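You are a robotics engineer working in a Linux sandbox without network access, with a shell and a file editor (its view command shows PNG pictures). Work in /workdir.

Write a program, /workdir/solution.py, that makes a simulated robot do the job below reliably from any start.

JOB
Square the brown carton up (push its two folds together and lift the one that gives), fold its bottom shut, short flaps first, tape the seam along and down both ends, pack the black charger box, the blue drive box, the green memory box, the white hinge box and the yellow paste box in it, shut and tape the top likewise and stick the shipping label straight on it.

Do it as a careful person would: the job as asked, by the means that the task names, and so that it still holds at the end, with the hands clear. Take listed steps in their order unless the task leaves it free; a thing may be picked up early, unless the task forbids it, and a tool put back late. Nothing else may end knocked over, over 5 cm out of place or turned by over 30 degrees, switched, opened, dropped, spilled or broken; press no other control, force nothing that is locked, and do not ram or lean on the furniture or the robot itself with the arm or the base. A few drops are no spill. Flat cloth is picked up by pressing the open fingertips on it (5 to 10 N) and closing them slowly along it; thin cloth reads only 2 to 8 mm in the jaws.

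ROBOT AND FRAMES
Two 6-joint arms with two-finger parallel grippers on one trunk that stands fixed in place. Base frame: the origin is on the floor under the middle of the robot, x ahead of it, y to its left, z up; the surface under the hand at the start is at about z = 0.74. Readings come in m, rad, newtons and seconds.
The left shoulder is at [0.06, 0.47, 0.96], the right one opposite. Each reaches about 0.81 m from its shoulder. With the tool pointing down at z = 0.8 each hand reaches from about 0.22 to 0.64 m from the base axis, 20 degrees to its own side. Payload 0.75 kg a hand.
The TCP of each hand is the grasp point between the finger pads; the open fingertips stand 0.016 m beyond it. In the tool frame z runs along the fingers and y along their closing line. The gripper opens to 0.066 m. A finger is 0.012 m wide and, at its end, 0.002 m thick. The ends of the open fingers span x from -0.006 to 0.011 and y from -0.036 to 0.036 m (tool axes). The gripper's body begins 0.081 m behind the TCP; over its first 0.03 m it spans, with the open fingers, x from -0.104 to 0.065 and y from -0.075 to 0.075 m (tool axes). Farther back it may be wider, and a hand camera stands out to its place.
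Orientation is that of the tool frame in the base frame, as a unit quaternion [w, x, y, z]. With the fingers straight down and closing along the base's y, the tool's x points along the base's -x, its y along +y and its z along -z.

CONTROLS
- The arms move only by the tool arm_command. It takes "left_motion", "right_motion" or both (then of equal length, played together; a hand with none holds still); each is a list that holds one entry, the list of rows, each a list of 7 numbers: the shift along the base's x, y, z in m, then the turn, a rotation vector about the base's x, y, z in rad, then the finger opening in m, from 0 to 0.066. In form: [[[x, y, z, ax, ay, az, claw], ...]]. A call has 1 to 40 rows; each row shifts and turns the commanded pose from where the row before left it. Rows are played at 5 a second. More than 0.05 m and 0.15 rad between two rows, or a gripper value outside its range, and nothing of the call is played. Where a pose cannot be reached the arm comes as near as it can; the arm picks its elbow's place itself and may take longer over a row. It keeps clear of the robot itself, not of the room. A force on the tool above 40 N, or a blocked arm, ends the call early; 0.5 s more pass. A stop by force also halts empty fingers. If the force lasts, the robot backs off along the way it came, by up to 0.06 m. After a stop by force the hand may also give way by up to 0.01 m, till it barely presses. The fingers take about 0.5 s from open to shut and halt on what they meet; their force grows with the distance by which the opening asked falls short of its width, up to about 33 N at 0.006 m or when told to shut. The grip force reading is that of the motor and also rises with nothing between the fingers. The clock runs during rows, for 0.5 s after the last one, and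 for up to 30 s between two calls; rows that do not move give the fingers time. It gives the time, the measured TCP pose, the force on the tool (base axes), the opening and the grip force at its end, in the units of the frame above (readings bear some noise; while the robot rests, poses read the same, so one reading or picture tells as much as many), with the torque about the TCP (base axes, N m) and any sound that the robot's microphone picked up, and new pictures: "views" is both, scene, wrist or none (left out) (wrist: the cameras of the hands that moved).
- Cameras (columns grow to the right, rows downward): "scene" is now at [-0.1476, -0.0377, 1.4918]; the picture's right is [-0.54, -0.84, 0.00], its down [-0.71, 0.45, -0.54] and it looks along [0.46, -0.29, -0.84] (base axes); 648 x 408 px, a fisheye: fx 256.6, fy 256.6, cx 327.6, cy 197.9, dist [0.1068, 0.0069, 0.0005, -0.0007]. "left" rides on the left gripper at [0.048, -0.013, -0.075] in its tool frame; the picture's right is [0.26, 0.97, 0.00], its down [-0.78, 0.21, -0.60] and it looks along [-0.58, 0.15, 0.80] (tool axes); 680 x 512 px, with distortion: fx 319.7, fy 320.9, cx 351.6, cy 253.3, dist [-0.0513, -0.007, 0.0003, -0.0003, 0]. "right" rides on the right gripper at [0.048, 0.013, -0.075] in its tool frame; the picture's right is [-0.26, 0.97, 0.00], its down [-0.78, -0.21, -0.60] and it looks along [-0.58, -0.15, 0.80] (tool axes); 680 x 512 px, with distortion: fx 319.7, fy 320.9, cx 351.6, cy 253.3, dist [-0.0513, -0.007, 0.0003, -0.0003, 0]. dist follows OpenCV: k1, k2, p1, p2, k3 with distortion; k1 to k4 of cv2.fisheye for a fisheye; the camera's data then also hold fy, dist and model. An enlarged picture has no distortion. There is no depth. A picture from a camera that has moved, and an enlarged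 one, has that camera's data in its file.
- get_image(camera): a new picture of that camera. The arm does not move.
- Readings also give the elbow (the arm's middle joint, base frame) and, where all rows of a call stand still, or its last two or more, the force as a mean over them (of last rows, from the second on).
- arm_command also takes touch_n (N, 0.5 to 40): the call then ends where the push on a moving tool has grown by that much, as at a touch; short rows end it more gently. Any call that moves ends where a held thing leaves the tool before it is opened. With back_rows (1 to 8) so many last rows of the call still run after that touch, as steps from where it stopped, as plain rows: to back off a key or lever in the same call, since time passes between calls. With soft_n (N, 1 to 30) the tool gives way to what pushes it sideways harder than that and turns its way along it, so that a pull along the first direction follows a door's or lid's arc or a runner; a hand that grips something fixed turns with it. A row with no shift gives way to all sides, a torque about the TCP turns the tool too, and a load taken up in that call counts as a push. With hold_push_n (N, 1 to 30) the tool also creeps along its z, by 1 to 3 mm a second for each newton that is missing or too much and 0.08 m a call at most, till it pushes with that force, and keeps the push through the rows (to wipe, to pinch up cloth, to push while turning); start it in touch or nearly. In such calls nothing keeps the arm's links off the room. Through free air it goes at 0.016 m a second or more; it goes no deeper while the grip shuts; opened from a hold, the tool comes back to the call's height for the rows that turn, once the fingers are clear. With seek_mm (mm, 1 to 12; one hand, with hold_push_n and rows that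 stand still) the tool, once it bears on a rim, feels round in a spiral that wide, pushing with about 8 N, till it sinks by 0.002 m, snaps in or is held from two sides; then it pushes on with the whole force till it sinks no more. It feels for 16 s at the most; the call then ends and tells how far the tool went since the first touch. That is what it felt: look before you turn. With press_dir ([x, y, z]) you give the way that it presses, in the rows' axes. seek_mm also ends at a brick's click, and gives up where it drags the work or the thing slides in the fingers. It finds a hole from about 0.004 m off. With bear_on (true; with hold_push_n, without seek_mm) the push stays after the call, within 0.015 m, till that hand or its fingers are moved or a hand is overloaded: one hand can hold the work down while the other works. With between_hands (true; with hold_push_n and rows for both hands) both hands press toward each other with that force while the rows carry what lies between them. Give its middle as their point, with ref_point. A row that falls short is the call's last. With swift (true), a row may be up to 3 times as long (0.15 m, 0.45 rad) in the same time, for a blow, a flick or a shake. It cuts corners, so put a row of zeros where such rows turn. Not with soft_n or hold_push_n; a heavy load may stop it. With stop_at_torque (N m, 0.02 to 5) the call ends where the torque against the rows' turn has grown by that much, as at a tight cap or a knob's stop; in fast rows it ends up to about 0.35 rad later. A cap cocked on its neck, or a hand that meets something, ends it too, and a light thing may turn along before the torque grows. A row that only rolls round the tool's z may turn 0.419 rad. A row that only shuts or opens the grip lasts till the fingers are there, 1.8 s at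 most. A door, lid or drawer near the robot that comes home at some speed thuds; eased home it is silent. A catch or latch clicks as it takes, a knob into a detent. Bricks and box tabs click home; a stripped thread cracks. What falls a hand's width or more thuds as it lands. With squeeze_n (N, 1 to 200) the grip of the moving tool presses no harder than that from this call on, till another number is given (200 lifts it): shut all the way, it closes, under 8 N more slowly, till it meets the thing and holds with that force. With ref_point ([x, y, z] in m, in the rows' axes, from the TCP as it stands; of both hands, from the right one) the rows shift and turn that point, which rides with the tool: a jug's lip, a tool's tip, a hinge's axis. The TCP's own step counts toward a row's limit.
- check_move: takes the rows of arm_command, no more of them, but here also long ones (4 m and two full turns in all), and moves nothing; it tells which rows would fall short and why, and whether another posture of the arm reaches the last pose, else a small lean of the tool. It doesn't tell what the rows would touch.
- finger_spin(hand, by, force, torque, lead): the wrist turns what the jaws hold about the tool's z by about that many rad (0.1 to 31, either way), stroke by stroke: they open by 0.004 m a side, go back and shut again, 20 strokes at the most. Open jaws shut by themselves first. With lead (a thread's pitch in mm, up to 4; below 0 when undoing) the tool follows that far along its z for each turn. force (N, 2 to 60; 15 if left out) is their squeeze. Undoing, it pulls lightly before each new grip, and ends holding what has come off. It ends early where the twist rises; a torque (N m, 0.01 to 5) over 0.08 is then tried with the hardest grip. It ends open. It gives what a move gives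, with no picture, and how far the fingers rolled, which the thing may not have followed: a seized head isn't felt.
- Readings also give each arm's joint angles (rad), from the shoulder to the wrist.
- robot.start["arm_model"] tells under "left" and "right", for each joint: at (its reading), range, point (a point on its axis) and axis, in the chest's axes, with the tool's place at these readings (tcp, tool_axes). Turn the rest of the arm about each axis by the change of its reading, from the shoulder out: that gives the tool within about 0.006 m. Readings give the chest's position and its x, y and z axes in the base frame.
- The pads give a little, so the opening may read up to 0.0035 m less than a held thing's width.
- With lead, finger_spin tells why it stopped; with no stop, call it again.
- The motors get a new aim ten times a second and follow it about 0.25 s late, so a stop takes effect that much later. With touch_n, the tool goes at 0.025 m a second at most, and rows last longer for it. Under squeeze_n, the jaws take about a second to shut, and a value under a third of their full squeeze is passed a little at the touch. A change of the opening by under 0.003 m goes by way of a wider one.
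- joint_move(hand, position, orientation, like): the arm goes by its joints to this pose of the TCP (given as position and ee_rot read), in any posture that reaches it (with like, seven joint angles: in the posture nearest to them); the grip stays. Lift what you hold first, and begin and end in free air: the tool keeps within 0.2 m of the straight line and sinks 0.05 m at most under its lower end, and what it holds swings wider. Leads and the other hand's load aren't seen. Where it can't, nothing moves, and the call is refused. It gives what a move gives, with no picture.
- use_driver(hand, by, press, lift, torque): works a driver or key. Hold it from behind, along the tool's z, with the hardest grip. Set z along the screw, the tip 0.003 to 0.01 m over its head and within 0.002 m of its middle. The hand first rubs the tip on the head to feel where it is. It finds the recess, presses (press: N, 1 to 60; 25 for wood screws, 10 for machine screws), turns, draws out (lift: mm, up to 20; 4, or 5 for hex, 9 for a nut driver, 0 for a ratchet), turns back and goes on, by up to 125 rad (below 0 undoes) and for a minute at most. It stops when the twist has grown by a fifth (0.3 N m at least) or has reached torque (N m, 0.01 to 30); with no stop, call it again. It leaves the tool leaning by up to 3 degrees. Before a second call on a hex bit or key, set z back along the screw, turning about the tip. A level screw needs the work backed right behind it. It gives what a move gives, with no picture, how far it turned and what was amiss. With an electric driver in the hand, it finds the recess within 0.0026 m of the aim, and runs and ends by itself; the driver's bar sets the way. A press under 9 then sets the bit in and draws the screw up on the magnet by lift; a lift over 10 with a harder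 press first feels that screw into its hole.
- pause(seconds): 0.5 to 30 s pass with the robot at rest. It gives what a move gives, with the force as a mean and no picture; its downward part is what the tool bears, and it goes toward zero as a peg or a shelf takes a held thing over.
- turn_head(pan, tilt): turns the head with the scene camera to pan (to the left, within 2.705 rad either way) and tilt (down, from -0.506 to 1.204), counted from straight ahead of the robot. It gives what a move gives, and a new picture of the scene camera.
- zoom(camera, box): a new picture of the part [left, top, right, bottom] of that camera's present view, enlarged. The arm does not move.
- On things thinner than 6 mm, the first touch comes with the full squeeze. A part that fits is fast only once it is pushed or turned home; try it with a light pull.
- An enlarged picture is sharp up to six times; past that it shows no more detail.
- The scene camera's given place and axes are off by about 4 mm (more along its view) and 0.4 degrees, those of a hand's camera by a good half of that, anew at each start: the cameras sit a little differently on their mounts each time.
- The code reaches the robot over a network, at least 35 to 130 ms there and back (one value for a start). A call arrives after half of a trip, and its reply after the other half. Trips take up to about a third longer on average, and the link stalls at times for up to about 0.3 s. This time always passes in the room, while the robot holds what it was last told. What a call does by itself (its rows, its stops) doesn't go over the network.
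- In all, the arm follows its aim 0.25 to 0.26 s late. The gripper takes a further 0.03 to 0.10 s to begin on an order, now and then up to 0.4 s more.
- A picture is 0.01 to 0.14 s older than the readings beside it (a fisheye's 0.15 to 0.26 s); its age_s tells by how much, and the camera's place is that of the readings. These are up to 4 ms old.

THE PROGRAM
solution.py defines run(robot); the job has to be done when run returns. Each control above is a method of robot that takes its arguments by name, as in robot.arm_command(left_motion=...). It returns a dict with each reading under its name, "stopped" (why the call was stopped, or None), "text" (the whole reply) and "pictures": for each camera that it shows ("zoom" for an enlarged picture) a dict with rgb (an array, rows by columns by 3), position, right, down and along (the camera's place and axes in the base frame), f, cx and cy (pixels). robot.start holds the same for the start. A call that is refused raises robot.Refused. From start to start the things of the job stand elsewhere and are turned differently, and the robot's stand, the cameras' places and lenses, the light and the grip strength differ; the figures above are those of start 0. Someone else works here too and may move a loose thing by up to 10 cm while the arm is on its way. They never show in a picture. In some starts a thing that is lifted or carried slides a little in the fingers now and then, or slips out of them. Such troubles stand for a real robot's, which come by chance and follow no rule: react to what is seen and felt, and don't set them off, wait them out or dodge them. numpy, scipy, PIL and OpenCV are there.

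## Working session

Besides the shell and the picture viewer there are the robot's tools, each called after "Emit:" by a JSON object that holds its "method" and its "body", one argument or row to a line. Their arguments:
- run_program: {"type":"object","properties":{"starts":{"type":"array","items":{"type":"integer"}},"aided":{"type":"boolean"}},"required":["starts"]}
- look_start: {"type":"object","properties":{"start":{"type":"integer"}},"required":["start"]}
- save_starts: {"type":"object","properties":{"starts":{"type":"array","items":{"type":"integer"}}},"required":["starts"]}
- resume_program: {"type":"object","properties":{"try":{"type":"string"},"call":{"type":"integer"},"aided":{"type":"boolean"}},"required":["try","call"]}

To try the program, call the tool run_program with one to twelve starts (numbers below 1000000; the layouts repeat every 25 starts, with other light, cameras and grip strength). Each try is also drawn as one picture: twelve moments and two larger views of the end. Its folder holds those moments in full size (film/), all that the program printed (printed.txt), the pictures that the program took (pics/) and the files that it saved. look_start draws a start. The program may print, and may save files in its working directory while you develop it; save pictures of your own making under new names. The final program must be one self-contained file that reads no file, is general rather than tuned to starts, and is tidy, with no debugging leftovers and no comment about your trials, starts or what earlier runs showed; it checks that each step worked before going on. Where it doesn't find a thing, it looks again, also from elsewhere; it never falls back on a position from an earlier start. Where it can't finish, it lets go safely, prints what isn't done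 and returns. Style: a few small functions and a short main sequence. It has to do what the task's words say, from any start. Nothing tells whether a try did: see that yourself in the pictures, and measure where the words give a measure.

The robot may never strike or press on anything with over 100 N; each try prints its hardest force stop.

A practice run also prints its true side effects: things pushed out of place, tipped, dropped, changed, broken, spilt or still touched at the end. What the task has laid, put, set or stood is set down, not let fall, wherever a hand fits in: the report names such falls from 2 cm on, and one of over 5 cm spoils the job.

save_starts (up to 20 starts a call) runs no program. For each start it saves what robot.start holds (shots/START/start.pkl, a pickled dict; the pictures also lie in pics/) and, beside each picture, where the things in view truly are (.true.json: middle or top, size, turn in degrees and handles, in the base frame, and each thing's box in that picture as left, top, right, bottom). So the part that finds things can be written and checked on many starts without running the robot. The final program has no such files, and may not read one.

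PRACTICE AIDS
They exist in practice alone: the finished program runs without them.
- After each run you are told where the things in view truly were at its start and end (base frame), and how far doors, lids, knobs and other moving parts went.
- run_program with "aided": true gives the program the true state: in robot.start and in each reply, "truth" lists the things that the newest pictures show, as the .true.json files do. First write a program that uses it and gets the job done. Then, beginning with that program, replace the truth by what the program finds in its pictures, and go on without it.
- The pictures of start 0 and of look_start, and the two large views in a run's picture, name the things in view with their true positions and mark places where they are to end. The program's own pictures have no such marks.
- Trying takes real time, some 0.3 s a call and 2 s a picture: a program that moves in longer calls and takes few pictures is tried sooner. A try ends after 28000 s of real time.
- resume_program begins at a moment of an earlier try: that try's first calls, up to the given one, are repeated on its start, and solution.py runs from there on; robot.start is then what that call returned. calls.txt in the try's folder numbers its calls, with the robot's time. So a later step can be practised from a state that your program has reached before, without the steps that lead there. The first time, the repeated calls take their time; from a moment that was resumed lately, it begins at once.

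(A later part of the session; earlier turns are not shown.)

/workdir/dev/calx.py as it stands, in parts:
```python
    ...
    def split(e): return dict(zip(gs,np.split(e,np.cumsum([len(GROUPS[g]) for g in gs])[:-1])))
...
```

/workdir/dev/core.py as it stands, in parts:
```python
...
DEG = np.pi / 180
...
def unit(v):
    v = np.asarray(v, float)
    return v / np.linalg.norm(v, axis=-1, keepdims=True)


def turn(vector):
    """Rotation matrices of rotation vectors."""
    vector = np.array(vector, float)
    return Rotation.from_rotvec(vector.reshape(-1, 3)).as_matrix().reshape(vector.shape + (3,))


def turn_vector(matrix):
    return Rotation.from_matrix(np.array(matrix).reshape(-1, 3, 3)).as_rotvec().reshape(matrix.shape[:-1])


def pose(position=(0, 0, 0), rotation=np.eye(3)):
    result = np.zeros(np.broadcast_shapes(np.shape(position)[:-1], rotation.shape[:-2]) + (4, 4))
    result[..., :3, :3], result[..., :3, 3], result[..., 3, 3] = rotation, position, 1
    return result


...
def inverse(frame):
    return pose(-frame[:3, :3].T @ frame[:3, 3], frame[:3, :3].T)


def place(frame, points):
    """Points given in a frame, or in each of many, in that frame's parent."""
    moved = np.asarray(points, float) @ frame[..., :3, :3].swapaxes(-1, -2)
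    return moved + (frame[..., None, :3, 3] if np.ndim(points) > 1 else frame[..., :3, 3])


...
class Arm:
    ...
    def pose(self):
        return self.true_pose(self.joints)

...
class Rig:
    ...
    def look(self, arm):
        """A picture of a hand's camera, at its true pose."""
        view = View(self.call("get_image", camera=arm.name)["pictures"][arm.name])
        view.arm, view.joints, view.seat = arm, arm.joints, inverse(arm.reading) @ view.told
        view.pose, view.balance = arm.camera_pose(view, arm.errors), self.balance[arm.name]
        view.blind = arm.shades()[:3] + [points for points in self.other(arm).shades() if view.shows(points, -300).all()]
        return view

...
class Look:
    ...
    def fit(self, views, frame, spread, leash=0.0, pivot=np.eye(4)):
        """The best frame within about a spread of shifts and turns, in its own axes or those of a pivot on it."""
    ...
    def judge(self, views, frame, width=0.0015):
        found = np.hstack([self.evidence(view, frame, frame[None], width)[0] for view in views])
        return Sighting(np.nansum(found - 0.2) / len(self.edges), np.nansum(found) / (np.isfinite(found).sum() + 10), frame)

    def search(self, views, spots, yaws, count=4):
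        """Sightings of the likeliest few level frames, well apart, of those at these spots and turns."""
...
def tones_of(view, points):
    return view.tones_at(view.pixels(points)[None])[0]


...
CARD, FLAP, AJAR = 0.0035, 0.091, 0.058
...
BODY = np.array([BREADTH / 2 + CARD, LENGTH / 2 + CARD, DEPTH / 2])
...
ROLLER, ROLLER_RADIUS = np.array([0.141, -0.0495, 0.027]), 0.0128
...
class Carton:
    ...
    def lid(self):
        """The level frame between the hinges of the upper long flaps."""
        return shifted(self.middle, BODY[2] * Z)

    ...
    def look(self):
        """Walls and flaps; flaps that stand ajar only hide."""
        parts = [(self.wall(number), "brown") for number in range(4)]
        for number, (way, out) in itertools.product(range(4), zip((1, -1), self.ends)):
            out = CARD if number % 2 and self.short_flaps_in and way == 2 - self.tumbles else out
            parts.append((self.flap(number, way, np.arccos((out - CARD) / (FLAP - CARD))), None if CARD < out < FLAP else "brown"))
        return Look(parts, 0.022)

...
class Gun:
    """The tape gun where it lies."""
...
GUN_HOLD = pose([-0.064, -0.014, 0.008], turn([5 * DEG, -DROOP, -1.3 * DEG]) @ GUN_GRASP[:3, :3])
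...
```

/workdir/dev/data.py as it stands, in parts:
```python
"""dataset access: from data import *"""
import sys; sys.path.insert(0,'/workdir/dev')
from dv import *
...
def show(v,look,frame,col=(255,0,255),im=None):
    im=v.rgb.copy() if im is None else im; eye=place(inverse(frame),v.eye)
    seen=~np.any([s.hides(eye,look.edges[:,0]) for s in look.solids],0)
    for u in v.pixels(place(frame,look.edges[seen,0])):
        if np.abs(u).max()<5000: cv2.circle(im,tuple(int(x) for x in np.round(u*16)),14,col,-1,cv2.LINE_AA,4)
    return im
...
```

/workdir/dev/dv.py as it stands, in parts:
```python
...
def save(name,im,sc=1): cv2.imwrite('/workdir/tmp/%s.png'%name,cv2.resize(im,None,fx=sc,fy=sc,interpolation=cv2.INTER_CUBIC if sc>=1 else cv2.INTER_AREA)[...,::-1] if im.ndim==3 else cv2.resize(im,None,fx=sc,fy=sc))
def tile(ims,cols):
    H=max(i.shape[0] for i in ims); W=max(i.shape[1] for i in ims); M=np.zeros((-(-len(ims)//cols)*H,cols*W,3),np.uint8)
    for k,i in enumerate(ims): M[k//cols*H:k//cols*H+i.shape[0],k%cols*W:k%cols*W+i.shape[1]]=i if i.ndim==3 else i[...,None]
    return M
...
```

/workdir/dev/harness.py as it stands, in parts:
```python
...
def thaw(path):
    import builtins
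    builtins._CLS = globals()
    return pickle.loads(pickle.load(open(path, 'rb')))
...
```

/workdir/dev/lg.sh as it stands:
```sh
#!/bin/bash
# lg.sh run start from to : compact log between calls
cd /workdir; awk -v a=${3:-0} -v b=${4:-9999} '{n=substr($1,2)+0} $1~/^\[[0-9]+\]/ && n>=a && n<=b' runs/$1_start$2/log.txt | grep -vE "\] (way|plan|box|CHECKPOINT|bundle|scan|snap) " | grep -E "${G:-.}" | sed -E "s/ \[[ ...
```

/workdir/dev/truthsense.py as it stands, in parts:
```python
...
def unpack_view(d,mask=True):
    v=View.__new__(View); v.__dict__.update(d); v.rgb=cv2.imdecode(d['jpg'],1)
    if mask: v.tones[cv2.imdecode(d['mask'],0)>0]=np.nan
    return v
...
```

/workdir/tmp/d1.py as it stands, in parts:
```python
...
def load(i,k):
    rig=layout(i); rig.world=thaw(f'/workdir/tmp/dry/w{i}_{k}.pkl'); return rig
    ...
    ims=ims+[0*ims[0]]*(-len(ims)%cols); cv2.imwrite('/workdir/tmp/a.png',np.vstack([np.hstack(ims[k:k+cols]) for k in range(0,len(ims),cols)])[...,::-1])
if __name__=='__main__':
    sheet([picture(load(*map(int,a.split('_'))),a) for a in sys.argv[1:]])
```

```bash
cd /workdir; cat src/10_geometry* | sed -n 1,237p
```

```text
import collections
import contextlib
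import dataclasses
import functools
import itertools

import cv2
import numpy as np
from scipy import ndimage, optimize, sparse, spatial
from scipy.spatial.transform import Rotation

cv2.setNumThreads(1)

DEG = np.pi / 180
X, Y, Z = np.eye(3)
TABLE = 0.74
OPEN = 0.066
TIP = 0.016
HANDS = ("left", "right")


class Failed(Exception):
    """A step could not be done."""


class Slipped(Failed):
    """A held thing has left the fingers."""


# ---------------------------------------------------------------- geometry

def unit(v):
    v = np.asarray(v, float)
    return v / np.linalg.norm(v, axis=-1, keepdims=True)


def turn(vector):
    """Rotation matrices of rotation vectors."""
    vector = np.array(vector, float)
    return Rotation.from_rotvec(vector.reshape(-1, 3)).as_matrix().reshape(vector.shape + (3,))


def turn_vector(matrix):
    return Rotation.from_matrix(np.array(matrix).reshape(-1, 3, 3)).as_rotvec().reshape(matrix.shape[:-1])


def pose(position=(0, 0, 0), rotation=np.eye(3)):
    result = np.zeros(np.broadcast_shapes(np.shape(position)[:-1], rotation.shape[:-2]) + (4, 4))
    result[..., :3, :3], result[..., :3, 3], result[..., 3, 3] = rotation, position, 1
    return result


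def level(x, y, z, angle):
    """An upright frame, turned by an angle."""
    return pose([x, y, z], turn(angle * Z))


def inverse(frame):
    return pose(-frame[:3, :3].T @ frame[:3, 3], frame[:3, :3].T)


def place(frame, points):
    """Points given in a frame, or in each of many, in that frame's parent."""
    moved = np.asarray(points, float) @ frame[..., :3, :3].swapaxes(-1, -2)
    return moved + (frame[..., None, :3, 3] if np.ndim(points) > 1 else frame[..., :3, 3])


def shifted(frame, shift):
    return pose(frame[:3, 3] + shift, frame[:3, :3])


def turned(frame, vector, about):
    rotation = turn(vector)
    return pose(about + rotation @ (frame[:3, 3] - about), rotation @ frame[:3, :3])


def gap(a, b):
    """Shift and turn that lead from pose a to pose b."""
    return np.concatenate([b[..., :3, 3] - a[..., :3, 3], turn_vector(b[..., :3, :3] @ a[..., :3, :3].swapaxes(-1, -2))], -1)


def nudged(frame, step):
    return pose(frame[..., :3, 3] + step[..., :3], turn(step[..., 3:]) @ frame[..., :3, :3])


def aim(along, closing):
    """Tool axes with the fingers along one direction, closing as nearly as can be along another."""
    z = unit(along)
    x = unit(np.cross(closing, z))
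    return np.c_[x, np.cross(z, x), z]


def fingertips(point, axes, aside=0.0):
    """The tool pose with the fingers' end at a point, or that place on its end which lies so far along the closing line."""
    return pose(point - axes @ [0, aside, TIP], axes)


def heading(angle):
    return np.array([np.cos(angle), np.sin(angle), 0.0])


def bearing(v):
    return np.arctan2(v[..., 1], v[..., 0])


def wrap(angle, period=2 * np.pi):
    return (angle + period / 2) % period - period / 2


def lattice(low, high, counts):
    """Points that fill a box evenly."""
    return np.array(list(itertools.product(*map(np.linspace, low, high, counts))))


def block(centre, half):
    """Corners of a box."""
    return lattice(np.subtract(centre, half), np.add(centre, half), (2, 2, 2))


def ring(middle, radius, count=12, begin=0.0):
    """Points round a level circle."""
    angles = begin + np.arange(count) * 2 * np.pi / count
    return middle + radius * np.c_[np.cos(angles), np.sin(angles), 0 * angles]


class Solid:
    """A box with its frame at its middle, and what it looks like."""

    def __init__(self, frame, half, look=None):
        self.frame, self.half, self.look = frame, np.array(half, float), look

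    @property
    def middle(self):
        return self.frame[:3, 3]

    @property
    def corners(self):
        return place(self.frame, block(0, self.half))

    def distance(self, points):
        beyond = np.abs(place(inverse(self.frame), points)) - self.half
        return np.linalg.norm(np.maximum(beyond, 0), axis=-1) + np.minimum(beyond.max(-1), 0)

    def hides(self, eye, points):
        """Whether it stands between an eye and points."""
        begin, ends = place(inverse(self.frame), eye), place(inverse(self.frame), points)
        shares = np.array([(side * (self.half - 0.0008) - begin) / (ends - begin + 1e-9) for side in (-1, 1)])
        return np.maximum(shares.min(0).max(-1), 0) < np.minimum(shares.max(0).min(-1), 1)

    def edges(self, step):
        """Pairs of points a millimetre apart along its edges."""
        ends = [(a, b) for a, b in itertools.combinations(block(0, self.half), 2) if (a != b).sum() == 1]
        points = [[a + (b - a) * (k + 0.5) / count + shift * unit(b - a) for shift in (0, 0.001)] for a, b in ends
                  for count in [round(np.linalg.norm(b - a) / step)] for k in range(count)]
        return place(self.frame, points)


class Disc(Solid):
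    """A flat round face."""

    def __init__(self, middle, radius):
        super().__init__(pose(middle), [0.8 * radius, 0.8 * radius, 0.001])
        self.radius = radius

    def edges(self, step):
        return np.stack([ring(self.middle, self.radius, 32, shift / self.radius) for shift in (0, 0.001)], 1)


class View:
    """A picture with its lens and its camera's pose."""

    def __init__(self, picture):
        self.rgb = np.ascontiguousarray(picture["rgb"])
        self.model = picture.get("model")
        self.dist = np.array(picture["dist"], float) if self.model else np.zeros(5)
        self.focal = np.array([picture["f"], picture.get("fy", picture["f"])], float)
        self.centre = np.array([picture["cx"], picture["cy"]], float)
        axes = Rotation.from_matrix(np.c_[picture["right"], picture["down"], picture["along"]])
        self.told = pose(picture["position"], axes.as_matrix())
        self.pose, self.balance, self.blind = self.told, 0, []

    @property
    def eye(self):
        return self.pose[:3, 3]

    def pixels(self, points):
        local = place(inverse(self.pose), points)
        flat = local[..., :2] / np.maximum(local[..., 2:], 1e-3)
        r2, k = (flat ** 2).sum(-1, keepdims=True) + 1e-12, self.dist
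        if self.model == "fisheye":
            a = np.arctan(np.sqrt(r2))
            flat = flat * a * (1 + k[0] * a ** 2 + k[1] * a ** 4 + k[2] * a ** 6 + k[3] * a ** 8) / np.sqrt(r2)
        else:
            r2 = np.minimum(r2, 3.0)
            flat = flat * (1 + k[0] * r2 + k[1] * r2 ** 2)
        return flat * self.focal + self.centre

    def slopes(self, pixels):
        """Undistorted picture coordinates at unit depth."""
        flat = ((np.asarray(pixels, float) - self.centre) / self.focal).reshape(-1, 1, 2)
        undo = cv2.fisheye.undistortPoints if self.model == "fisheye" else cv2.undistortPoints
        return undo(flat, np.eye(3), self.dist).reshape(np.shape(pixels))

    def rays(self, pixels):
        flat = self.slopes(pixels)
        return unit(np.concatenate([flat, np.ones_like(flat[..., :1])], -1) @ self.pose[:3, :3].T)

    def at_height(self, pixels, height):
        rays = self.rays(pixels)
        return self.eye + rays * (height - self.eye[2]) / rays[..., 2:]

    def shows(self, points, margin=2):
        pixels = self.pixels(points)
        inside = (pixels > margin) & (pixels < np.array(self.rgb.shape[1::-1]) - 1 - margin)
        return inside.all(-1) & (place(inverse(self.pose), points)[..., 2] > 0.02)

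    def sample(self, points, image=None):
        """The picture's values at a two-dimensional array of points."""
        pixels = self.pixels(points).astype(np.float32)
        return cv2.remap(self.rgb if image is None else image, pixels, None, cv2.INTER_LINEAR)

    def tones(self):
        """Lightness, red over green and green over blue, as logarithms, against the table's; unknown where blind."""
        logs = np.log(cv2.GaussianBlur(self.rgb.astype(np.float32), (0, 0), 1) + 4)
        tones = logs @ np.float32([[1 / 3, 1, 0], [1 / 3, -1, 1], [1 / 3, 0, -1]]) - np.float32(self.balance)
        for points in self.blind:
            self.hide(points, tones)
        return tones

    def hide(self, points, tones=None):
        """Make the part of the picture that these points span unknown."""
        outline = cv2.convexHull(self.pixels(points).astype(np.int32))
        cv2.fillConvexPoly(self.tones if tones is None else tones, outline, (np.nan,) * 3)

    def tones_at(self, pixels):
        return cv2.remap(self.tones, pixels.astype(np.float32), None, cv2.INTER_LINEAR, borderValue=(np.nan,) * 3)
```

```bash
cd /workdir; cat dev/data.py; cat > tmp/h1.py <<'E'
import sys; sys.path.insert(0,'/workdir/dev')
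from data import *
import re
def pairs(run):
    for D in sorted(glob.glob(f'/workdir/runs/{run}_start*')):
        fs=sorted(glob.glob(D+'/*_see*.pkl'),key=lambda f:int(re.search(r'see(\d+)',f).group(1)))
        for a,b in zip(fs,fs[1:]):
            if 'carton' in a and 'held' in b: yield a,b
if __name__=='__main__':
    ims=[]
    for a,b in pairs('071'):
        if not any(s in a for s in ('start49','start30')): continue
        A,B=thaw(a),thaw(b)
        for d in A['views']:
            if d['arm']=='left':
                v=unpack_view(d,False); im=v.rgb.copy()
                if B['true'] is not None: show(v,Gun.look,B['true'],(0,255,255),im)
                cv2.putText(im,a.split('_start')[1][:-4],(3,22),0,.7,(255,255,0),2); ims.append(im)
    print(len(ims)); save('a',tile(ims[:6],3),0.75)
E
python3 tmp/h1.py
```

```text
"""dataset access: from data import *"""
import sys; sys.path.insert(0,'/workdir/dev')
from dv import *
STARTS=[i for i in range(25) if i!=19]
def dataset(i):
    d=glob.glob(f'/workdir/runs/06[78]_start{i}')[0]
    rig=thaw(d+'/ck_47.pkl'); cal=thaw(glob.glob(d+'/*_calibration.pkl')[0]); sur=thaw(d+'/047_survey.pkl')
    rig.left.errors,rig.right.errors,rig.head_errors=np.split(pickle.load(open('/workdir/dev/newerr.pkl','rb'))[i],[22,44])
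    for v in cal+sur:
        if v.arm:
            v.arm=rig.left if v.arm.side>0 else rig.right; v.pose=v.arm.camera_pose(v,v.arm.errors)
        else: v.pose=v.told@pose(rig.head_errors[:3],turn(rig.head_errors[3:]))
    T={**layout_truth(i),**json.load(open(d+'/truth.json'))}
    return rig,cal,sur,T
def virtual(views,pts,size=648):
    """a synthetic scene zoom from tiles that share one eye"""
    eye=views[0].eye; r=unit(np.array(pts)-eye); al=unit(r.mean(0)); right=unit(np.cross(al,Z)); down=np.cross(al,right)
    q=np.c_[r@right,r@down]/(r@al)[:,None]; f=size/2/np.abs(q).max()
    v=View(dict(rgb=np.zeros((size,size,3),np.uint8),f=f,cx=size/2-.5,cy=size/2-.5,right=right,down=down,along=al,position=eye))
    P=eye+v.rays(np.stack(np.meshgrid(np.arange(size),np.arange(size)),-1).astype(float))
    for t in views[::-1]:
        m=t.shows(P); s=t.focal[0]/f; im=cv2.GaussianBlur(t.rgb,(0,0),0.4*s) if s>1.3 else t.rgb
        v.rgb[m]=t.sample(P,im)[m]
    v.balance=views[0].balance; v.arm=None
    return v
def balance(views):
    P=lattice([.25,-.5,TABLE],[.65,.25,TABLE],(20,30,1))
    for v in views: v.balance=0; v.blind=[]; v.__dict__.pop('tones',None)
    t=np.vstack([v.tones_at(v.pixels(P)[None])[0] for v in views]); t=t[tinted(t,(3.5,.08,.15),(5.5,.35,.5))>.5]; b=np.median(t,0)
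    for v in views: v.balance=b; del v.tones
    return b
def show(v,look,frame,col=(255,0,255),im=None):
    im=v.rgb.copy() if im is None else im; eye=place(inverse(frame),v.eye)
    seen=~np.any([s.hides(eye,look.edges[:,0]) for s in look.solids],0)
    for u in v.pixels(place(frame,look.edges[seen,0])):
        if np.abs(u).max()<5000: cv2.circle(im,tuple(int(x) for x in np.round(u*16)),14,col,-1,cv2.LINE_AA,4)
    return im
BLIND=np.vstack([FINGER*[1.15,1.15,1],lattice([-.03,-.004,-.062],[.03,.03,-.062],(2,2,1))])
def prepared(i):
    rig,cal,sur,T=dataset(i); b=balance(sur)
    for v in cal:
        if not v.arm: v.balance=b; v.blind=[]
    for a in rig.arms:
        vs=[v for v in cal if v.arm is a]; balance(vs)
        for v in vs:
            tool=v.pose@inverse(v.seat); v.blind=[place(tool,(BLIND+OPEN/2*Y)*[1,s,1]) for s in (1,-1)]
    return rig,cal,sur,T

def fake(i):
    """a rig whose head zooms are made from the dataset's tiles"""
    rig,cal,sur,T=prepared(i); rig.heard=""; rig.balance=collections.defaultdict(float,head=sur[0].balance); rig.head_errors=np.zeros(6)
    def call(control,**k):
        v=virtual(sur,rig._pts); P=v.pose
        return {'pictures':{'zoom':dict(rgb=v.rgb,f=v.focal[0],cx=v.centre[0],cy=v.centre[1],position=P[:3,3],right=P[:3,0],down=P[:3,1],along=P[:3,2])}}
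    def survey(pts): rig._pts=pts; return Rig.survey(rig,pts)
    rig.call=call; rig.survey=survey
    return rig,cal,T
def true_frames(T):
    F={k:level(*T[k]['centre'],T[k]['yaw']*DEG) for k in BOXES}
    t=T['brown carton']; F['carton']=level(*t['centre'][:2],TABLE,(t['yaw']+90)*DEG)
    t=T['red tape gun']; F['tape gun']=level(*t['centre'][:2],TABLE,t['yaw']*DEG)
    t=T['shipping label']; F['label feeder']=level(*t['centre'],(t['yaw']+90)*DEG)@pose(-LABEL_SEAT)
    return F
8
```

View /workdir/tmp/a.png

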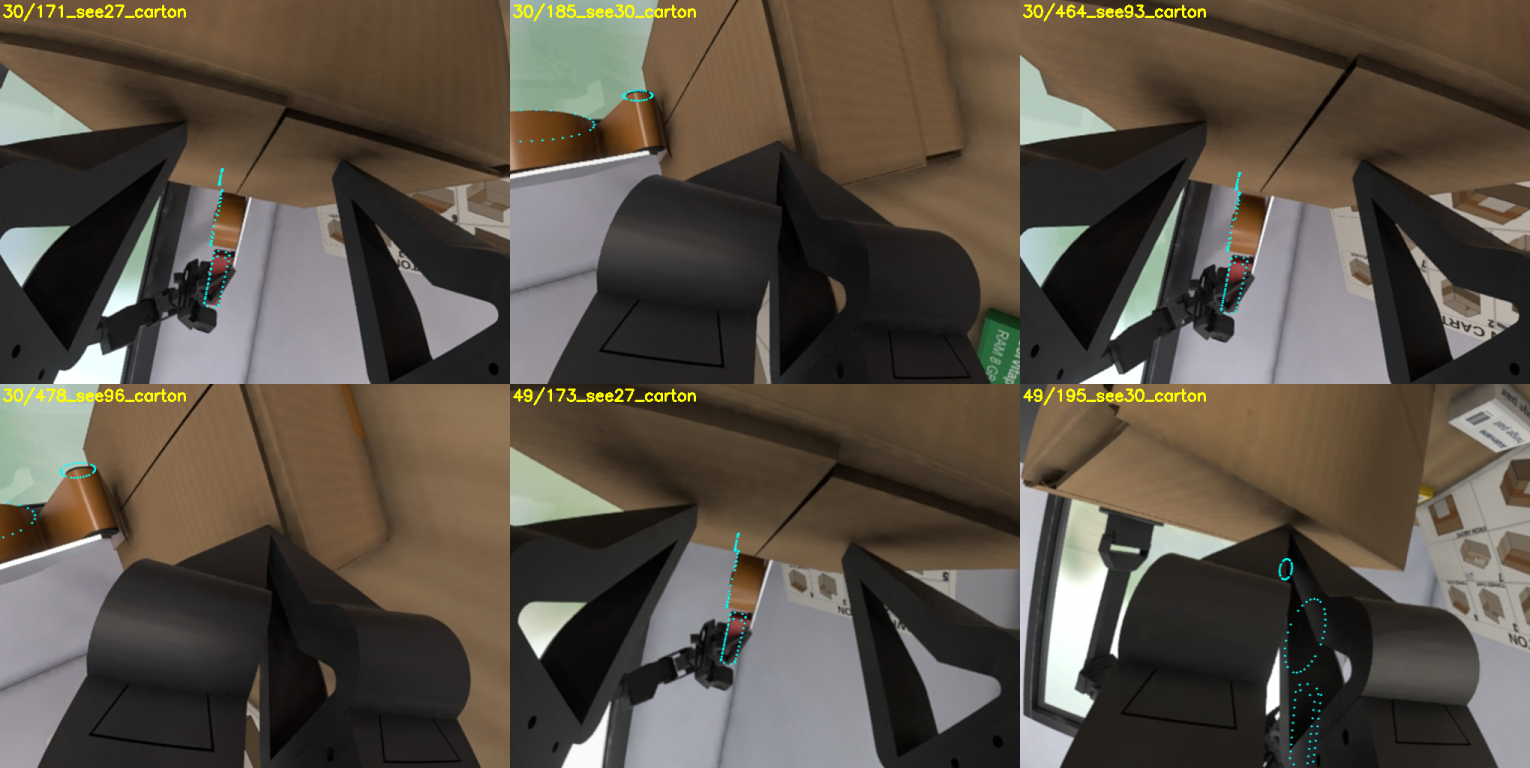

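```bash
cd /workdir; cat > tmp/h2.py <<'E'
import sys; sys.path.insert(0,'/workdir/dev')
from data import *
import re
def helds(run):
    for D in sorted(glob.glob(f'/workdir/runs/{run}_start*')):
        fs=sorted(glob.glob(D+'/*_see*.pkl'),key=lambda f:int(re.search(r'see(\d+)',f).group(1)))
        k=0
        for a,b in zip(fs,fs[1:]):
            if 'tape' in a: k=0
            if 'held' in b: k+=1; yield D.split('start')[1],k,a,b
if __name__=='__main__':
    rows=collections.defaultdict(list)
    for s,k,a,b in helds('071'):
        B=thaw(b)
        if B['true'] is None: continue
        tool=B['old']@B['hold']; nom=tool@inverse(GUN_HOLD); pads=pose(GUN_HOLD[:3,3])
        d=inverse(pads)@inverse(nom)@B['true']@pads; e=inverse(pads)@inverse(nom)@B['s'].frame@pads
        r=place(inverse(nom)@B['true'],ROLLER)-ROLLER
        rows[k].append((s,np.r_[d[:3,3]*1000,turn_vector(d[:3,:3])/DEG,r*1000],np.r_[e[:3,3]*1000,turn_vector(e[:3,:3])/DEG]))
    for k in (1,2,3,4):
        print('look',k)
        for s,d,e in rows[k]: print(s,' '.join('%4.0f'%x for x in d[:6]),'|',' '.join('%4.0f'%x for x in d[6:]),'| fit',' '.join('%3.0f'%x for x in e[3:]))
E
python3 tmp/h2.py
```

```text
look 1
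30   -2   -1    1   -1   -0    2 |   -1    8    1 | fit  -2   0   2
30   -1   -0    2   -1   -1   -0 |   -2   -0    4 | fit  -2   1   4
32   -1   -0    1   -1   -0   -1 |   -2   -2    2 | fit  -1   2   3
32   -3    0    0   -0   -0   -1 |   -3   -1    1 | fit  -2   2   2
33   -4   -0    1    1    0   -1 |   -4   -3   -1 | fit  -0   1   2
33   -4   -1    0   -4    0    2 |   -3    7    1 | fit  -3   2   3
36    3    2   -9    5  -42   -0 |  -60   -7  119 | fit  -0 -17  -2
36   -0   -0   -2   -3    1    2 |    1    6   -3 | fit  -4   2   3
37   -4    0    1   -0   -0    0 |   -3    2    1 | fit  -2  -0  -4
37   -5    1    1   -0    0    1 |   -4    4    1 | fit  -4   2   4
39   -2   -1    2   -0    0   -1 |   -3   -6    2 | fit  -1   2   2
39   -3   -1    3   -1   -1   -1 |   -3   -2    6 | fit  -3   1   2
44   -1   -1    0   -1    0   -0 |   -1   -2   -0 | fit  -1   2   3
45   -2    0    1   -1   -0    0 |   -2    1    3 | fit  -3   1   3
45   -2    1    1   -1    0   -1 |   -2   -1    0 | fit  -3   2   2
46    1    2   -9    5  -42   -1 |  -63   -8  119 | fit  -3 -16   2
46    1    2  -10    6  -41   -1 |  -60   -8  115 | fit  -2 -15   1
46   -4    1    1    2    0   -1 |   -4   -2   -0 | fit  -1  -0  -4
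47   -5   -0    2   -2   -0    0 |   -5    2    3 | fit  -2   2   4
48   -4    1    1    1   -0   -1 |   -5   -3    1 | fit  -3   1  -1
49    1    0    1   -0    0   -1 |    0   -4    0 | fit  -1   2   3
49    1   -1   -1   -2    1    1 |    2    2   -5 | fit  -2   2   0
look 2
30   -1   -2    2   -4   -1    5 |    1   16    7 | fit  -5  -1   2
30    1   -1    2   -3   -1    4 |    2   13    8 | fit  -3  -0   5
32   -0   -1    1   -3   -1    4 |    1   16    7 | fit  -4   0   5
32   -2   -1    0   -3   -1    5 |    0   17    5 | fit  -5  -1   1
33   -3   -2    1   -3   -1    5 |   -1   16    5 | fit  -4  -1   1
33   -2   -2    1   -5   -0    5 |   -0   18    4 | fit  -8  -2  -2
36    3    2   -9    5  -41   -1 |  -60   -8  118 | fit   4 -24  -1
36    0   -0   -2   -4    0    5 |    2   19   -2 | fit  -5   1   3
37   -2    0    2   -4   -1    4 |   -1   17    7 | fit  -4  -2   2
37   -4   -1    2   -3   -0    4 |   -2   16    5 | fit  -6  -1   1
39    2   -1    3   -3   -1    3 |    3   11    9 | fit  -3  -0   5
39   -1   -2    3   -3   -2    4 |    1   14   11 | fit  -4  -2   2
44    0   -1    1   -4   -1    5 |    2   18    5 | fit  -3   0   6
45    1   -0    2   -4   -1    5 |    2   17    6 | fit  -5  -0   6
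45   -1   -0    1   -4   -1    5 |    1   18    5 | fit  -4  -1   2
46    1    2   -9    5  -42   -1 |  -63   -8  119 | fit   2 -21   0
46    1    1  -10    6  -40   -0 |  -59   -8  113 | fit   0 -21   1
46   -3   -0    1   -3   -1    4 |   -2   14    7 | fit  -6  -3  -3
47   -3   -2    2   -5   -2    5 |   -2   17   11 | fit  -5  -2   2
48   -3   -1    2   -3   -1    4 |   -1   16    8 | fit  -7  -3  -1
49    1   -1    1   -4   -1    4 |    3   15    7 | fit  -3   0   6
49    2   -1   -1   -5    1    5 |    5   18   -3 | fit  -4   3   4
look 3
30   -1   -1    1   -1   -2    3 |   -0    9    7 | fit  -4  -1   1
30    1   -2    3   -3   -2    2 |    1    8   11 | fit  -3  -2   1
32   -0   -0    2   -3   -2    2 |    0    9    9 | fit  -5  -1   1
32   -2    1    1    2   -4   -3 |   -5   -9   13 | fit  -0  -3  -3
33   -2    0    2    0   -4   -3 |   -6   -9   18 | fit   1  -4  -2
33   -3   -1    1   -4   -1    0 |   -4    1    8 | fit  -2  -1   1
36    3    2   -9    6  -41   -1 |  -60   -8  118 | fit   4 -38   2
36    0    1   -2   -1   -1   -2 |   -2   -5    2 | fit  -3  -0  -1
37   -2   -0    2   -3   -1    2 |   -1    9    9 | fit  -5  -1   2
37   -3    0    2   -2   -2    2 |   -3    8    9 | fit  -5  -1   2
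39    3   -1    4   -1   -3    0 |    2    1   13 | fit  -3  -3  -1
39   -0   -1    3   -1   -2    2 |   -0    7   11 | fit  -2  -2   0
44   -0   -1    1   -4   -1    3 |    1   13    7 | fit  -5  -1   1
45    1    0    1   -1   -2    2 |    1    7    9 | fit  -5  -2   0
45    1    1    1    2   -4   -3 |   -3  -10   15 | fit  -3  -3  -2
46    1    1   -8    4  -41   -2 |  -63  -10  119 | fit  -1 -37   1
46    1    2  -10    5  -39   -1 |  -57  -10  111 | fit   1 -33   4
46   -3   -1    2   -4   -1    4 |   -1   15    9 | fit  -7  -1   3
47   -3    1    2   -0   -4   -1 |   -5   -2   16 | fit  -2  -3  -1
48   -2    1    2    2   -4   -3 |   -5   -9   16 | fit  -3  -3  -2
49    2   -1    2   -4   -1    4 |    4   16    7 | fit  -4  -1   2
49    2   -1   -1   -4    1    3 |    4   11   -3 | fit  -4   2   3
look 4
30    1   -0    3    1   -2   -4 |   -3  -13    9 | fit   1  -2  -2
30    3   -1    3    2   -2   -3 |   -1  -14    9 | fit   3  -2  -4
32    2    0    3    1   -3   -3 |   -2  -10   11 | fit   1  -3  -2
32    1    1    2    1   -2   -3 |   -2   -9    9 | fit   1  -2  -2
33   -2    0    3    2   -1   -3 |   -5  -10    6 | fit   1  -1  -2
33   -3   -1    1   -2    0    2 |   -2    6    2 | fit  -3   0   3
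36   -2   -0   -3   -1   -1    2 |   -1    7    2 | fit  -2  -1   2
37   -1    1    4    2   -2   -3 |   -5  -11   10 | fit   2  -2  -3
37   -1    1    3    1   -1   -3 |   -4  -11    8 | fit   1  -1  -2
39    3   -1    4    1   -3   -3 |   -1  -11   14 | fit   2  -3  -2
39    1   -1    4    1   -2   -2 |   -1   -9    9 | fit   1  -1  -2
44    1   -0    3   -1   -3   -0 |   -1    0   16 | fit  -1  -3   1
45    1   -0    2   -0   -4   -3 |   -3  -12   16 | fit   1  -4  -2
45    2    1    1    1   -4   -3 |   -2  -11   15 | fit   1  -4  -3
46   -1   -1    3   -0   -3   -1 |   -3   -3   16 | fit  -1  -3   0
47   -1    1    4   -0   -4   -1 |   -3   -2   17 | fit   0  -4   0
48   -1   -0    3   -0   -4    0 |   -3    1   18 | fit   0  -4   1
49    3   -0    2   -0   -3   -0 |    1   -2   13 | fit  -0  -3  -0
49    2   -1   -1   -3    1    1 |    3    4   -3 | fit  -2   1   2
```

```bash
cd /workdir; G='heard|ROLL|laid' W=150 dev/lg.sh 071 49 175 212 | grep -vE "^\[[0-9]+\] t" ; grep -h -o "heard[^$]*" runs/071_start49/log.txt | sort | uniq -c | sort -rn | head; G='ROLL|laid' W=150 dev/lg.sh 071 45 100 200 | head -30
```

```text
[176] ROLL want [3. -134. -33.] got [-1. -140. -37.] w19.6 T-.49 
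[177] ROLL want [3. -129. -28.] got [1. -133. -32.] w19.7 T-1.07 
[178] ROLL want [3. -128. -26.] got [1. -132. -31.] w19.7 T-1.33 
[179] ROLL want [3. -126. -24.] got [2. -131. -30.] w19.7 T-1.49 
[180] ROLL want [3. -125. -22.] got [2. -116. -25.] w19.8 T-1.22 
[181] ROLL want [3. -123. -20.] got [2. -107. -21.] w19.8 T-1.16 
[182] ROLL want [3. -123. 33.] got [9. -94. 44.] w19.4 T-.17 
[184] ROLL want [3. -102. 27.] got [3. -97. 27.] w19.3 T-.03 
[185] ROLL want [3. -107. 15.] got [-1. -107. 5.] w19.3 T.05 
[186] ROLL want [3. -108. 15.] got [-2. -108. 4.] w19.3 T.00 
[187] ROLL want [3. -109. 14.] got [-2. -109. 2.] w19.3 T.05 
[188] ROLL want [3. -110. 14.] got [-4. -110. 1.] w19.3 T-.06 
[189] ROLL want [3. -112. 13.] got [-7. -111. -2.] w19.3 T-.03 
[190] ROLL want [3. -55. 20.] got [3. -68. 15.] w19.4 T-.06 rip
[197] ROLL want [3. -40. 20.] got [4. -39. 23.] w19.4 T.20 snap, rip
[198] ROLL want [3. -43. 15.] got [6. -40. 21.] w18.8 T.39 rip
[200] ROLL want [3. 142. -8.] got [1. 142. -11.] w19.2 T.42 rip, rip, rip, rip rip, rip
[203] ROLL want [3. 132. -9.] got [2. 131. -10.] w19.2 T.35 
[204] ROLL want [3. 128. -3.] got [2. 126. -7.] w19.0 T1.21 rip
[205] ROLL want [3. 140. -40.] got [2. 133. -42.] w19.1 T.28 rip
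[207] ROLL want [3. 182. 61.] got [2. 180. 59.] w19.0 T.32 snap
[207] laid [False, False, False, True]
     10 heard: rip
      2 heard: snap
      2 heard: rip, rip, rip, rip
      2 heard: rip, rip
      1 heard: snap, rip
[129] ROLL want [3. -134. -33.] got [. -138. -38.] w19.2 T-.40 
[130] ROLL want [3. -130. -28.] got [2. -133. -33.] w19.8 T-1.14 rip
[131] ROLL want [3. -129. 26.] got [7. -112. 30.] w19.7 T-.19 rip
[133] ROLL want [3. -102. 27.] got [3. -97. 25.] w19.7 T-.02 
[134] ROLL want [3. -107. 15.] got [2. -106. 12.] w19.5 T.21 rip
[135] ROLL want [3. -55. 20.] got [3. -54. 16.] w19.4 T-.07 rip
[142] ROLL want [3. -40. 20.] got [1. -39. 19.] w19.4 T.08 
[143] ROLL want [3. -43. 15.] got [5. -41. 18.] w19.4 T.28 
[144] ROLL want [3. -43. 15.] got [5. -41. 18.] w18.7 T.36 
[145] ROLL want [3. -44. 15.] got [5. -41. 17.] w18.7 T.36 
[146] ROLL want [3. -45. 15.] got [2. -41. 15.] w18.7 T.32 rip
[148] ROLL want [3. 142. -8.] got [2. 142. -11.] w19.1 T.48 rip, rip, rip, rip rip, rip
[151] ROLL want [3. 132. -9.] got [3. 134. -11.] w19.1 T.61 
[152] ROLL want [3. 128. -3.] got [3. 126. -5.] w20.1 T.97 rip
[153] ROLL want [3. 140. -40.] got [3. 135. -40.] w19.3 T.22 
[155] ROLL want [3. 182. 61.] got [3. 181. 61.] w18.7 T.26 snap
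[155] laid [True, True, True, False]
```

```bash
cd /workdir; cat > tmp/h3.py <<'E'
import sys; sys.path.insert(0,'/workdir/dev'); sys.path.insert(0,'/workdir/tmp')
from h2 import *
rows=collections.defaultdict(list); data=[]
for s,k,a,b in helds('071'):
    B=thaw(b)
    if B['true'] is None: continue
    tool=B['old']@B['hold']; d=inverse(tool)@B['true']@GUN_HOLD
    v=np.r_[d[:3,3]*1000,turn_vector(d[:3,:3])/DEG]
    if abs(v[4])<20: rows[k].append(v); data.append((s,k,b,tool,B['true']))
for k in (1,2,3,4): r=np.array(rows[k]); print(k,np.round(r.mean(0),1),np.round(r.std(0),1))
pickle.dump(data,open('/workdir/tmp/helds.pkl','wb'))
print(GUN_HOLD)
E
python3 tmp/h3.py
```

```text
1 [-1.2  0.1 -2.2 -0.6 -0.1 -0.6] [1.2 0.7 1.7 0.7 0.4 1.5]
2 [ 0.2  0.9 -1.6  0.3  0.4 -5.8] [1.6 0.6 1.5 0.4 0.7 0.8]
3 [ 0.5  0.1 -1.5 -0.4  2.  -1.9] [1.5 1.  1.6 0.8 1.6 2.9]
4 [ 1.8 -0.1 -1.5 -0.8  2.5  1.2] [1.8 0.7 1.7 0.6 1.4 2.2]
[[ 0.743  0.01   0.669 -0.064]
 [-0.051 -0.996  0.072 -0.014]
 [ 0.667 -0.087 -0.74   0.008]
 [ 0.     0.     0.     1.   ]]
```

```bash
cd /workdir; cat > tmp/h4.py <<'E'
import sys; sys.path.insert(0,'/workdir/dev')
from data import *
data=pickle.load(open('/workdir/tmp/helds.pkl','rb'))
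H=GUN_HOLD@pose([0.0005,0,0.0018],turn([0.4*DEG,0,0]))
V=[[unpack_view(d) for d in thaw(b)['views']] for s,k,b,tool,T in data]
def test(name,fit):
    E=collections.defaultdict(list)
    for (s,k,b,tool,T),views in zip(data,V):
        S=fit(views,tool,k); E[k].append(np.r_[1000*(place(inverse(T)@S.frame,ROLLER)-ROLLER),S.share,S.score])
    print(name)
    for k in (1,2,3,4): e=np.array(E[k]); print(' ',k,'mean',np.round(e.mean(0),2),'sd',np.round(e.std(0)[:3],1),'max',np.round(np.abs(e).max(0)[:3]),'min share',e[:,3].min().round(2))
np.set_printoptions(suppress=True)
mean={1:(0,-.6),2:(.4,-5.8),3:(2,-2),4:(2.5,1.2)}
test('none',lambda v,t,k:Gun.look.judge(v,t@pose(0*Z,turn(np.r_[0,mean[k]]*DEG))@inverse(H)))
test('tight',lambda v,t,k:Gun.look.fit(v,t@pose(0*Z,turn(np.r_[0,1,-2]*DEG))@inverse(H),[.0015,.0007,.0015,.5*DEG,1.5*DEG,3.5*DEG],.004,H))
test('perlook',lambda v,t,k:Gun.look.fit(v,t@pose(0*Z,turn(np.r_[0,mean[k]]*DEG))@inverse(H),[.0015,.0007,.0015,.5*DEG,(.6 if k<3 else 1.5)*DEG,(1 if k<3 else 3)*DEG],.004,H))
E
python3 tmp/h4.py
```

```text
none
  1 mean [0.77 0.52 0.44 0.24 0.04] sd [1.9 3.9 2.3] max [4. 7. 6.] min share 0.17
  2 mean [-0.9  -0.35 -0.07  0.24  0.04] sd [1.9 2.  3.4] max [5. 5. 9.] min share 0.13
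  3 mean [-1.16  0.62 -0.56  0.19  0.01] sd [2.8 8.4 4.9] max [ 7. 14. 12.] min share 0.1
  4 mean [-2.04  0.54 -1.47  0.25  0.05] sd [1.8 6.6 5.4] max [ 7. 12. 12.] min share 0.12
tight
  1 mean [ 2.59  8.2  -3.68  0.36  0.13] sd [1.6 4.  2. ] max [ 5. 16.  7.] min share 0.32
  2 mean [ 0.58  3.15 -1.87  0.37  0.13] sd [1.  2.9 1.5] max [2. 8. 5.] min share 0.32
  3 mean [ 0.76  2.87 -1.36  0.34  0.1 ] sd [1.6 3.9 2.4] max [ 4. 15.  6.] min share 0.23
  4 mean [ 1.66  3.6  -1.21  0.48  0.19] sd [0.9 1.9 1.5] max [3. 7. 4.] min share 0.37
perlook
  1 mean [ 1.26  1.1  -1.09  0.35  0.12] sd [1.8 2.9 1.8] max [4. 6. 5.] min share 0.26
  2 mean [ 0.25  1.04 -1.    0.36  0.12] sd [1.  2.7 1.7] max [2. 6. 5.] min share 0.32
  3 mean [ 0.44  1.92 -0.67  0.34  0.1 ] sd [1.7 2.9 2.1] max [4. 6. 5.] min share 0.24
  4 mean [ 1.68  3.53 -1.17  0.48  0.19] sd [0.9 2.  1.6] max [3. 6. 4.] min share 0.37
```

```bash
cd /workdir; cat tmp/v1.py; python3 tmp/v1.py '071*'
```

```text
import sys; sys.path.insert(0,'/workdir/dev')
from data import *
def unrolled(c,views):
    """the seam's surroundings unrolled: right wall, top, left wall"""
    out=[]
    for v in views:
        s,x=np.meshgrid(np.arange(-.205,.205,.0008),np.arange(-.05,.05,.0008))
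        over=np.maximum(np.abs(s)-BODY[1],0); P=place(c.lid,np.stack([x,np.clip(s,-BODY[1],BODY[1]),CARD-over],-1))
        N=np.where((over>0)[...,None],np.sign(s)[...,None]*c.lid[:3,1],Z); f=(unit(v.eye-P)*N).sum(-1)*v.shows(P)
        out.append((f,v.sample(P)))
    k=np.argmax([f for f,_ in out],0); return np.take_along_axis(np.array([im for _,im in out]),k[None,...,None],0)[0]
if __name__=='__main__':
    ims=[]
    for pat in sys.argv[1:]:
      for f in sorted(glob.glob('/workdir/runs/'+pat+'/[0-9][0-9][0-9]_tape.pkl')):
        d=thaw(f); im=unrolled(d['carton'],[unpack_view(v) for v in d['views']]).copy(); cv2.putText(im,f.split('_start')[1][:-9],(3,14),0,.5,(255,255,0),1); ims.append(im)
    save('a',tile(ims,2) if 0 else np.vstack([np.hstack(r) for r in zip(ims[::2],(ims+[0*ims[0]])[1::2])]),1)
```

View /workdir/tmp/a.png

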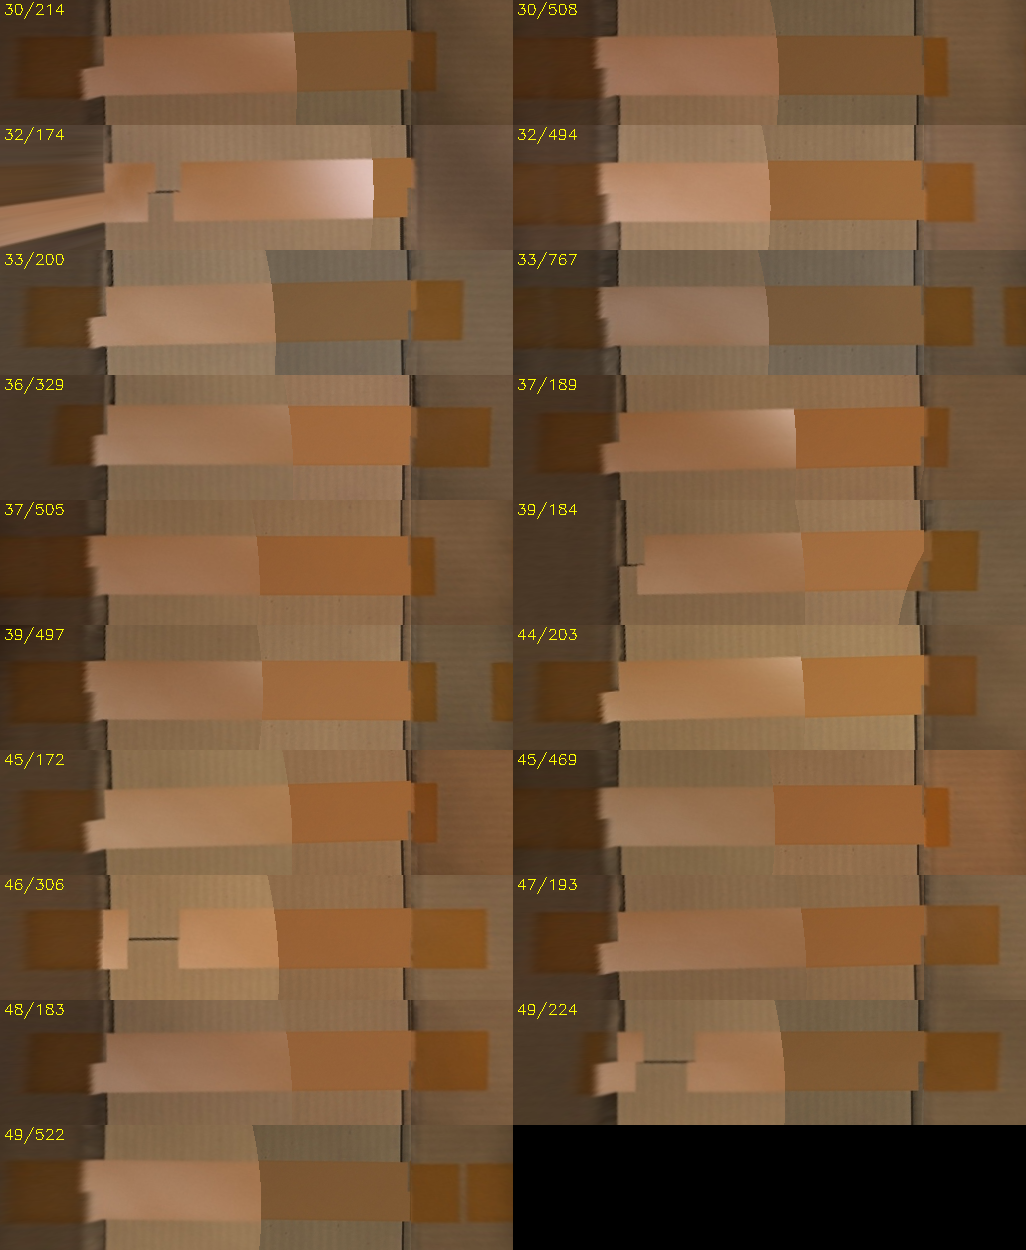

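```bash
cd /workdir; cat > tmp/v2.py <<'E'
import sys; sys.path.insert(0,'/workdir/dev')
from data import *
def contrast(c,views):
    wall=lambda side:[(side*BODY[1],-d,side,0) for d in (0.01,0.028)]
    cells=np.array(wall(-1)[::-1]+[(y,CARD,0,1) for y in np.arange(-0.11,0.111,0.02)]+wall(1))
    out=[]
    for v in views:
        P=place(c.lid,[[x,y,z] for y,z,_,_ in cells for x in (-0.036,-0.012,0.012,0.036)])
        t=tones_of(v,P).reshape(-1,4,3); N=np.c_[0*cells[:,0],cells[:,2:]]@c.lid[:3,:3].T
        face=(unit(v.eye-P[1::4])*N).sum(1)
        d=(t[:,1:3].mean(1)-t[:,[0,3]].mean(1)); d[face<0.25]=np.nan
        out.append(d)
    return np.array(out)
import warnings; warnings.simplefilter('ignore')
for f in sorted(glob.glob('/workdir/runs/'+sys.argv[1]+'/[0-9][0-9][0-9]_tape.pkl')):
    d=thaw(f); V=[unpack_view(v) for v in d['views']]; o=contrast(d['carton'],V)
    print(f.split('_start')[1][:-9],len(V),' '.join('%3.0f'%x for x in 100*np.nanmax(o[...,1]+0.5*np.maximum(o[...,2],0),0)))
E
python3 tmp/v2.py '071*'
```

```text
30/214 3  33  21  32  30  26  26  25  26  26  27  25  26  27  28  50   1
30/508 3  33  18  31  30  27  28  27  27  25  26  27  30  33  35  57   2
32/174 3 nan nan  31  29   6  27  28  27  26  27  28  29  30  31   1   1
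32/494 3  37  26  35  34  31  32  32  30  30  29  30  31  32  34  49  51
33/200 3  36  32  28  27  26  27  27  27  27  28  30  32  36  37  46  47
33/767 3  37  26  31  29  28  27  26  26  26  27  28  31  33  36  51  54
36/329 3  41  39  33  30  29  28  27  27  27  27  27  27  29  29  45  46
37/189 3  40  36  32  30  30  29  29  31  30  29  30  31  34  35  46   1
37/505 3  36  32  32  32  30  31  28  28  29  28  29  31  34  35  56   1
39/184 3   1   1   2  28  27  24  25  24  24  25  26  29  32  33  52  52
39/497 3  36  26  31  30  26  28  28  29  31  31  31  31  32  33  56   1
44/203 3  38  35  34  33  32  31  31  30  30  30  30  30  32  31  46  47
45/172 3  38  25  34  30  28  26  25  27  28  28  28  27  28  29  49   0
45/469 3  38  23  30  30  27  27  27  26  27  25  28  31  32  36  57   0
46/306 3  37  40  29  -0  -0  25  26  26  26  28  29  32  34  36  51  49
47/193 3  42  30  35  33  32  32  31  31  30  27  28  28  30  30  51  51
48/183 3  40  36  30  28  26  25  26  26  26  25  26  25  28  29  48  47
49/224 3  11  27  28  -0   3  30  30  29  31  32  30  32  32  33  50  49
49/522 3  39  13  27  27  26  28  29  31  31  30  33  31  32  33  53  55
```

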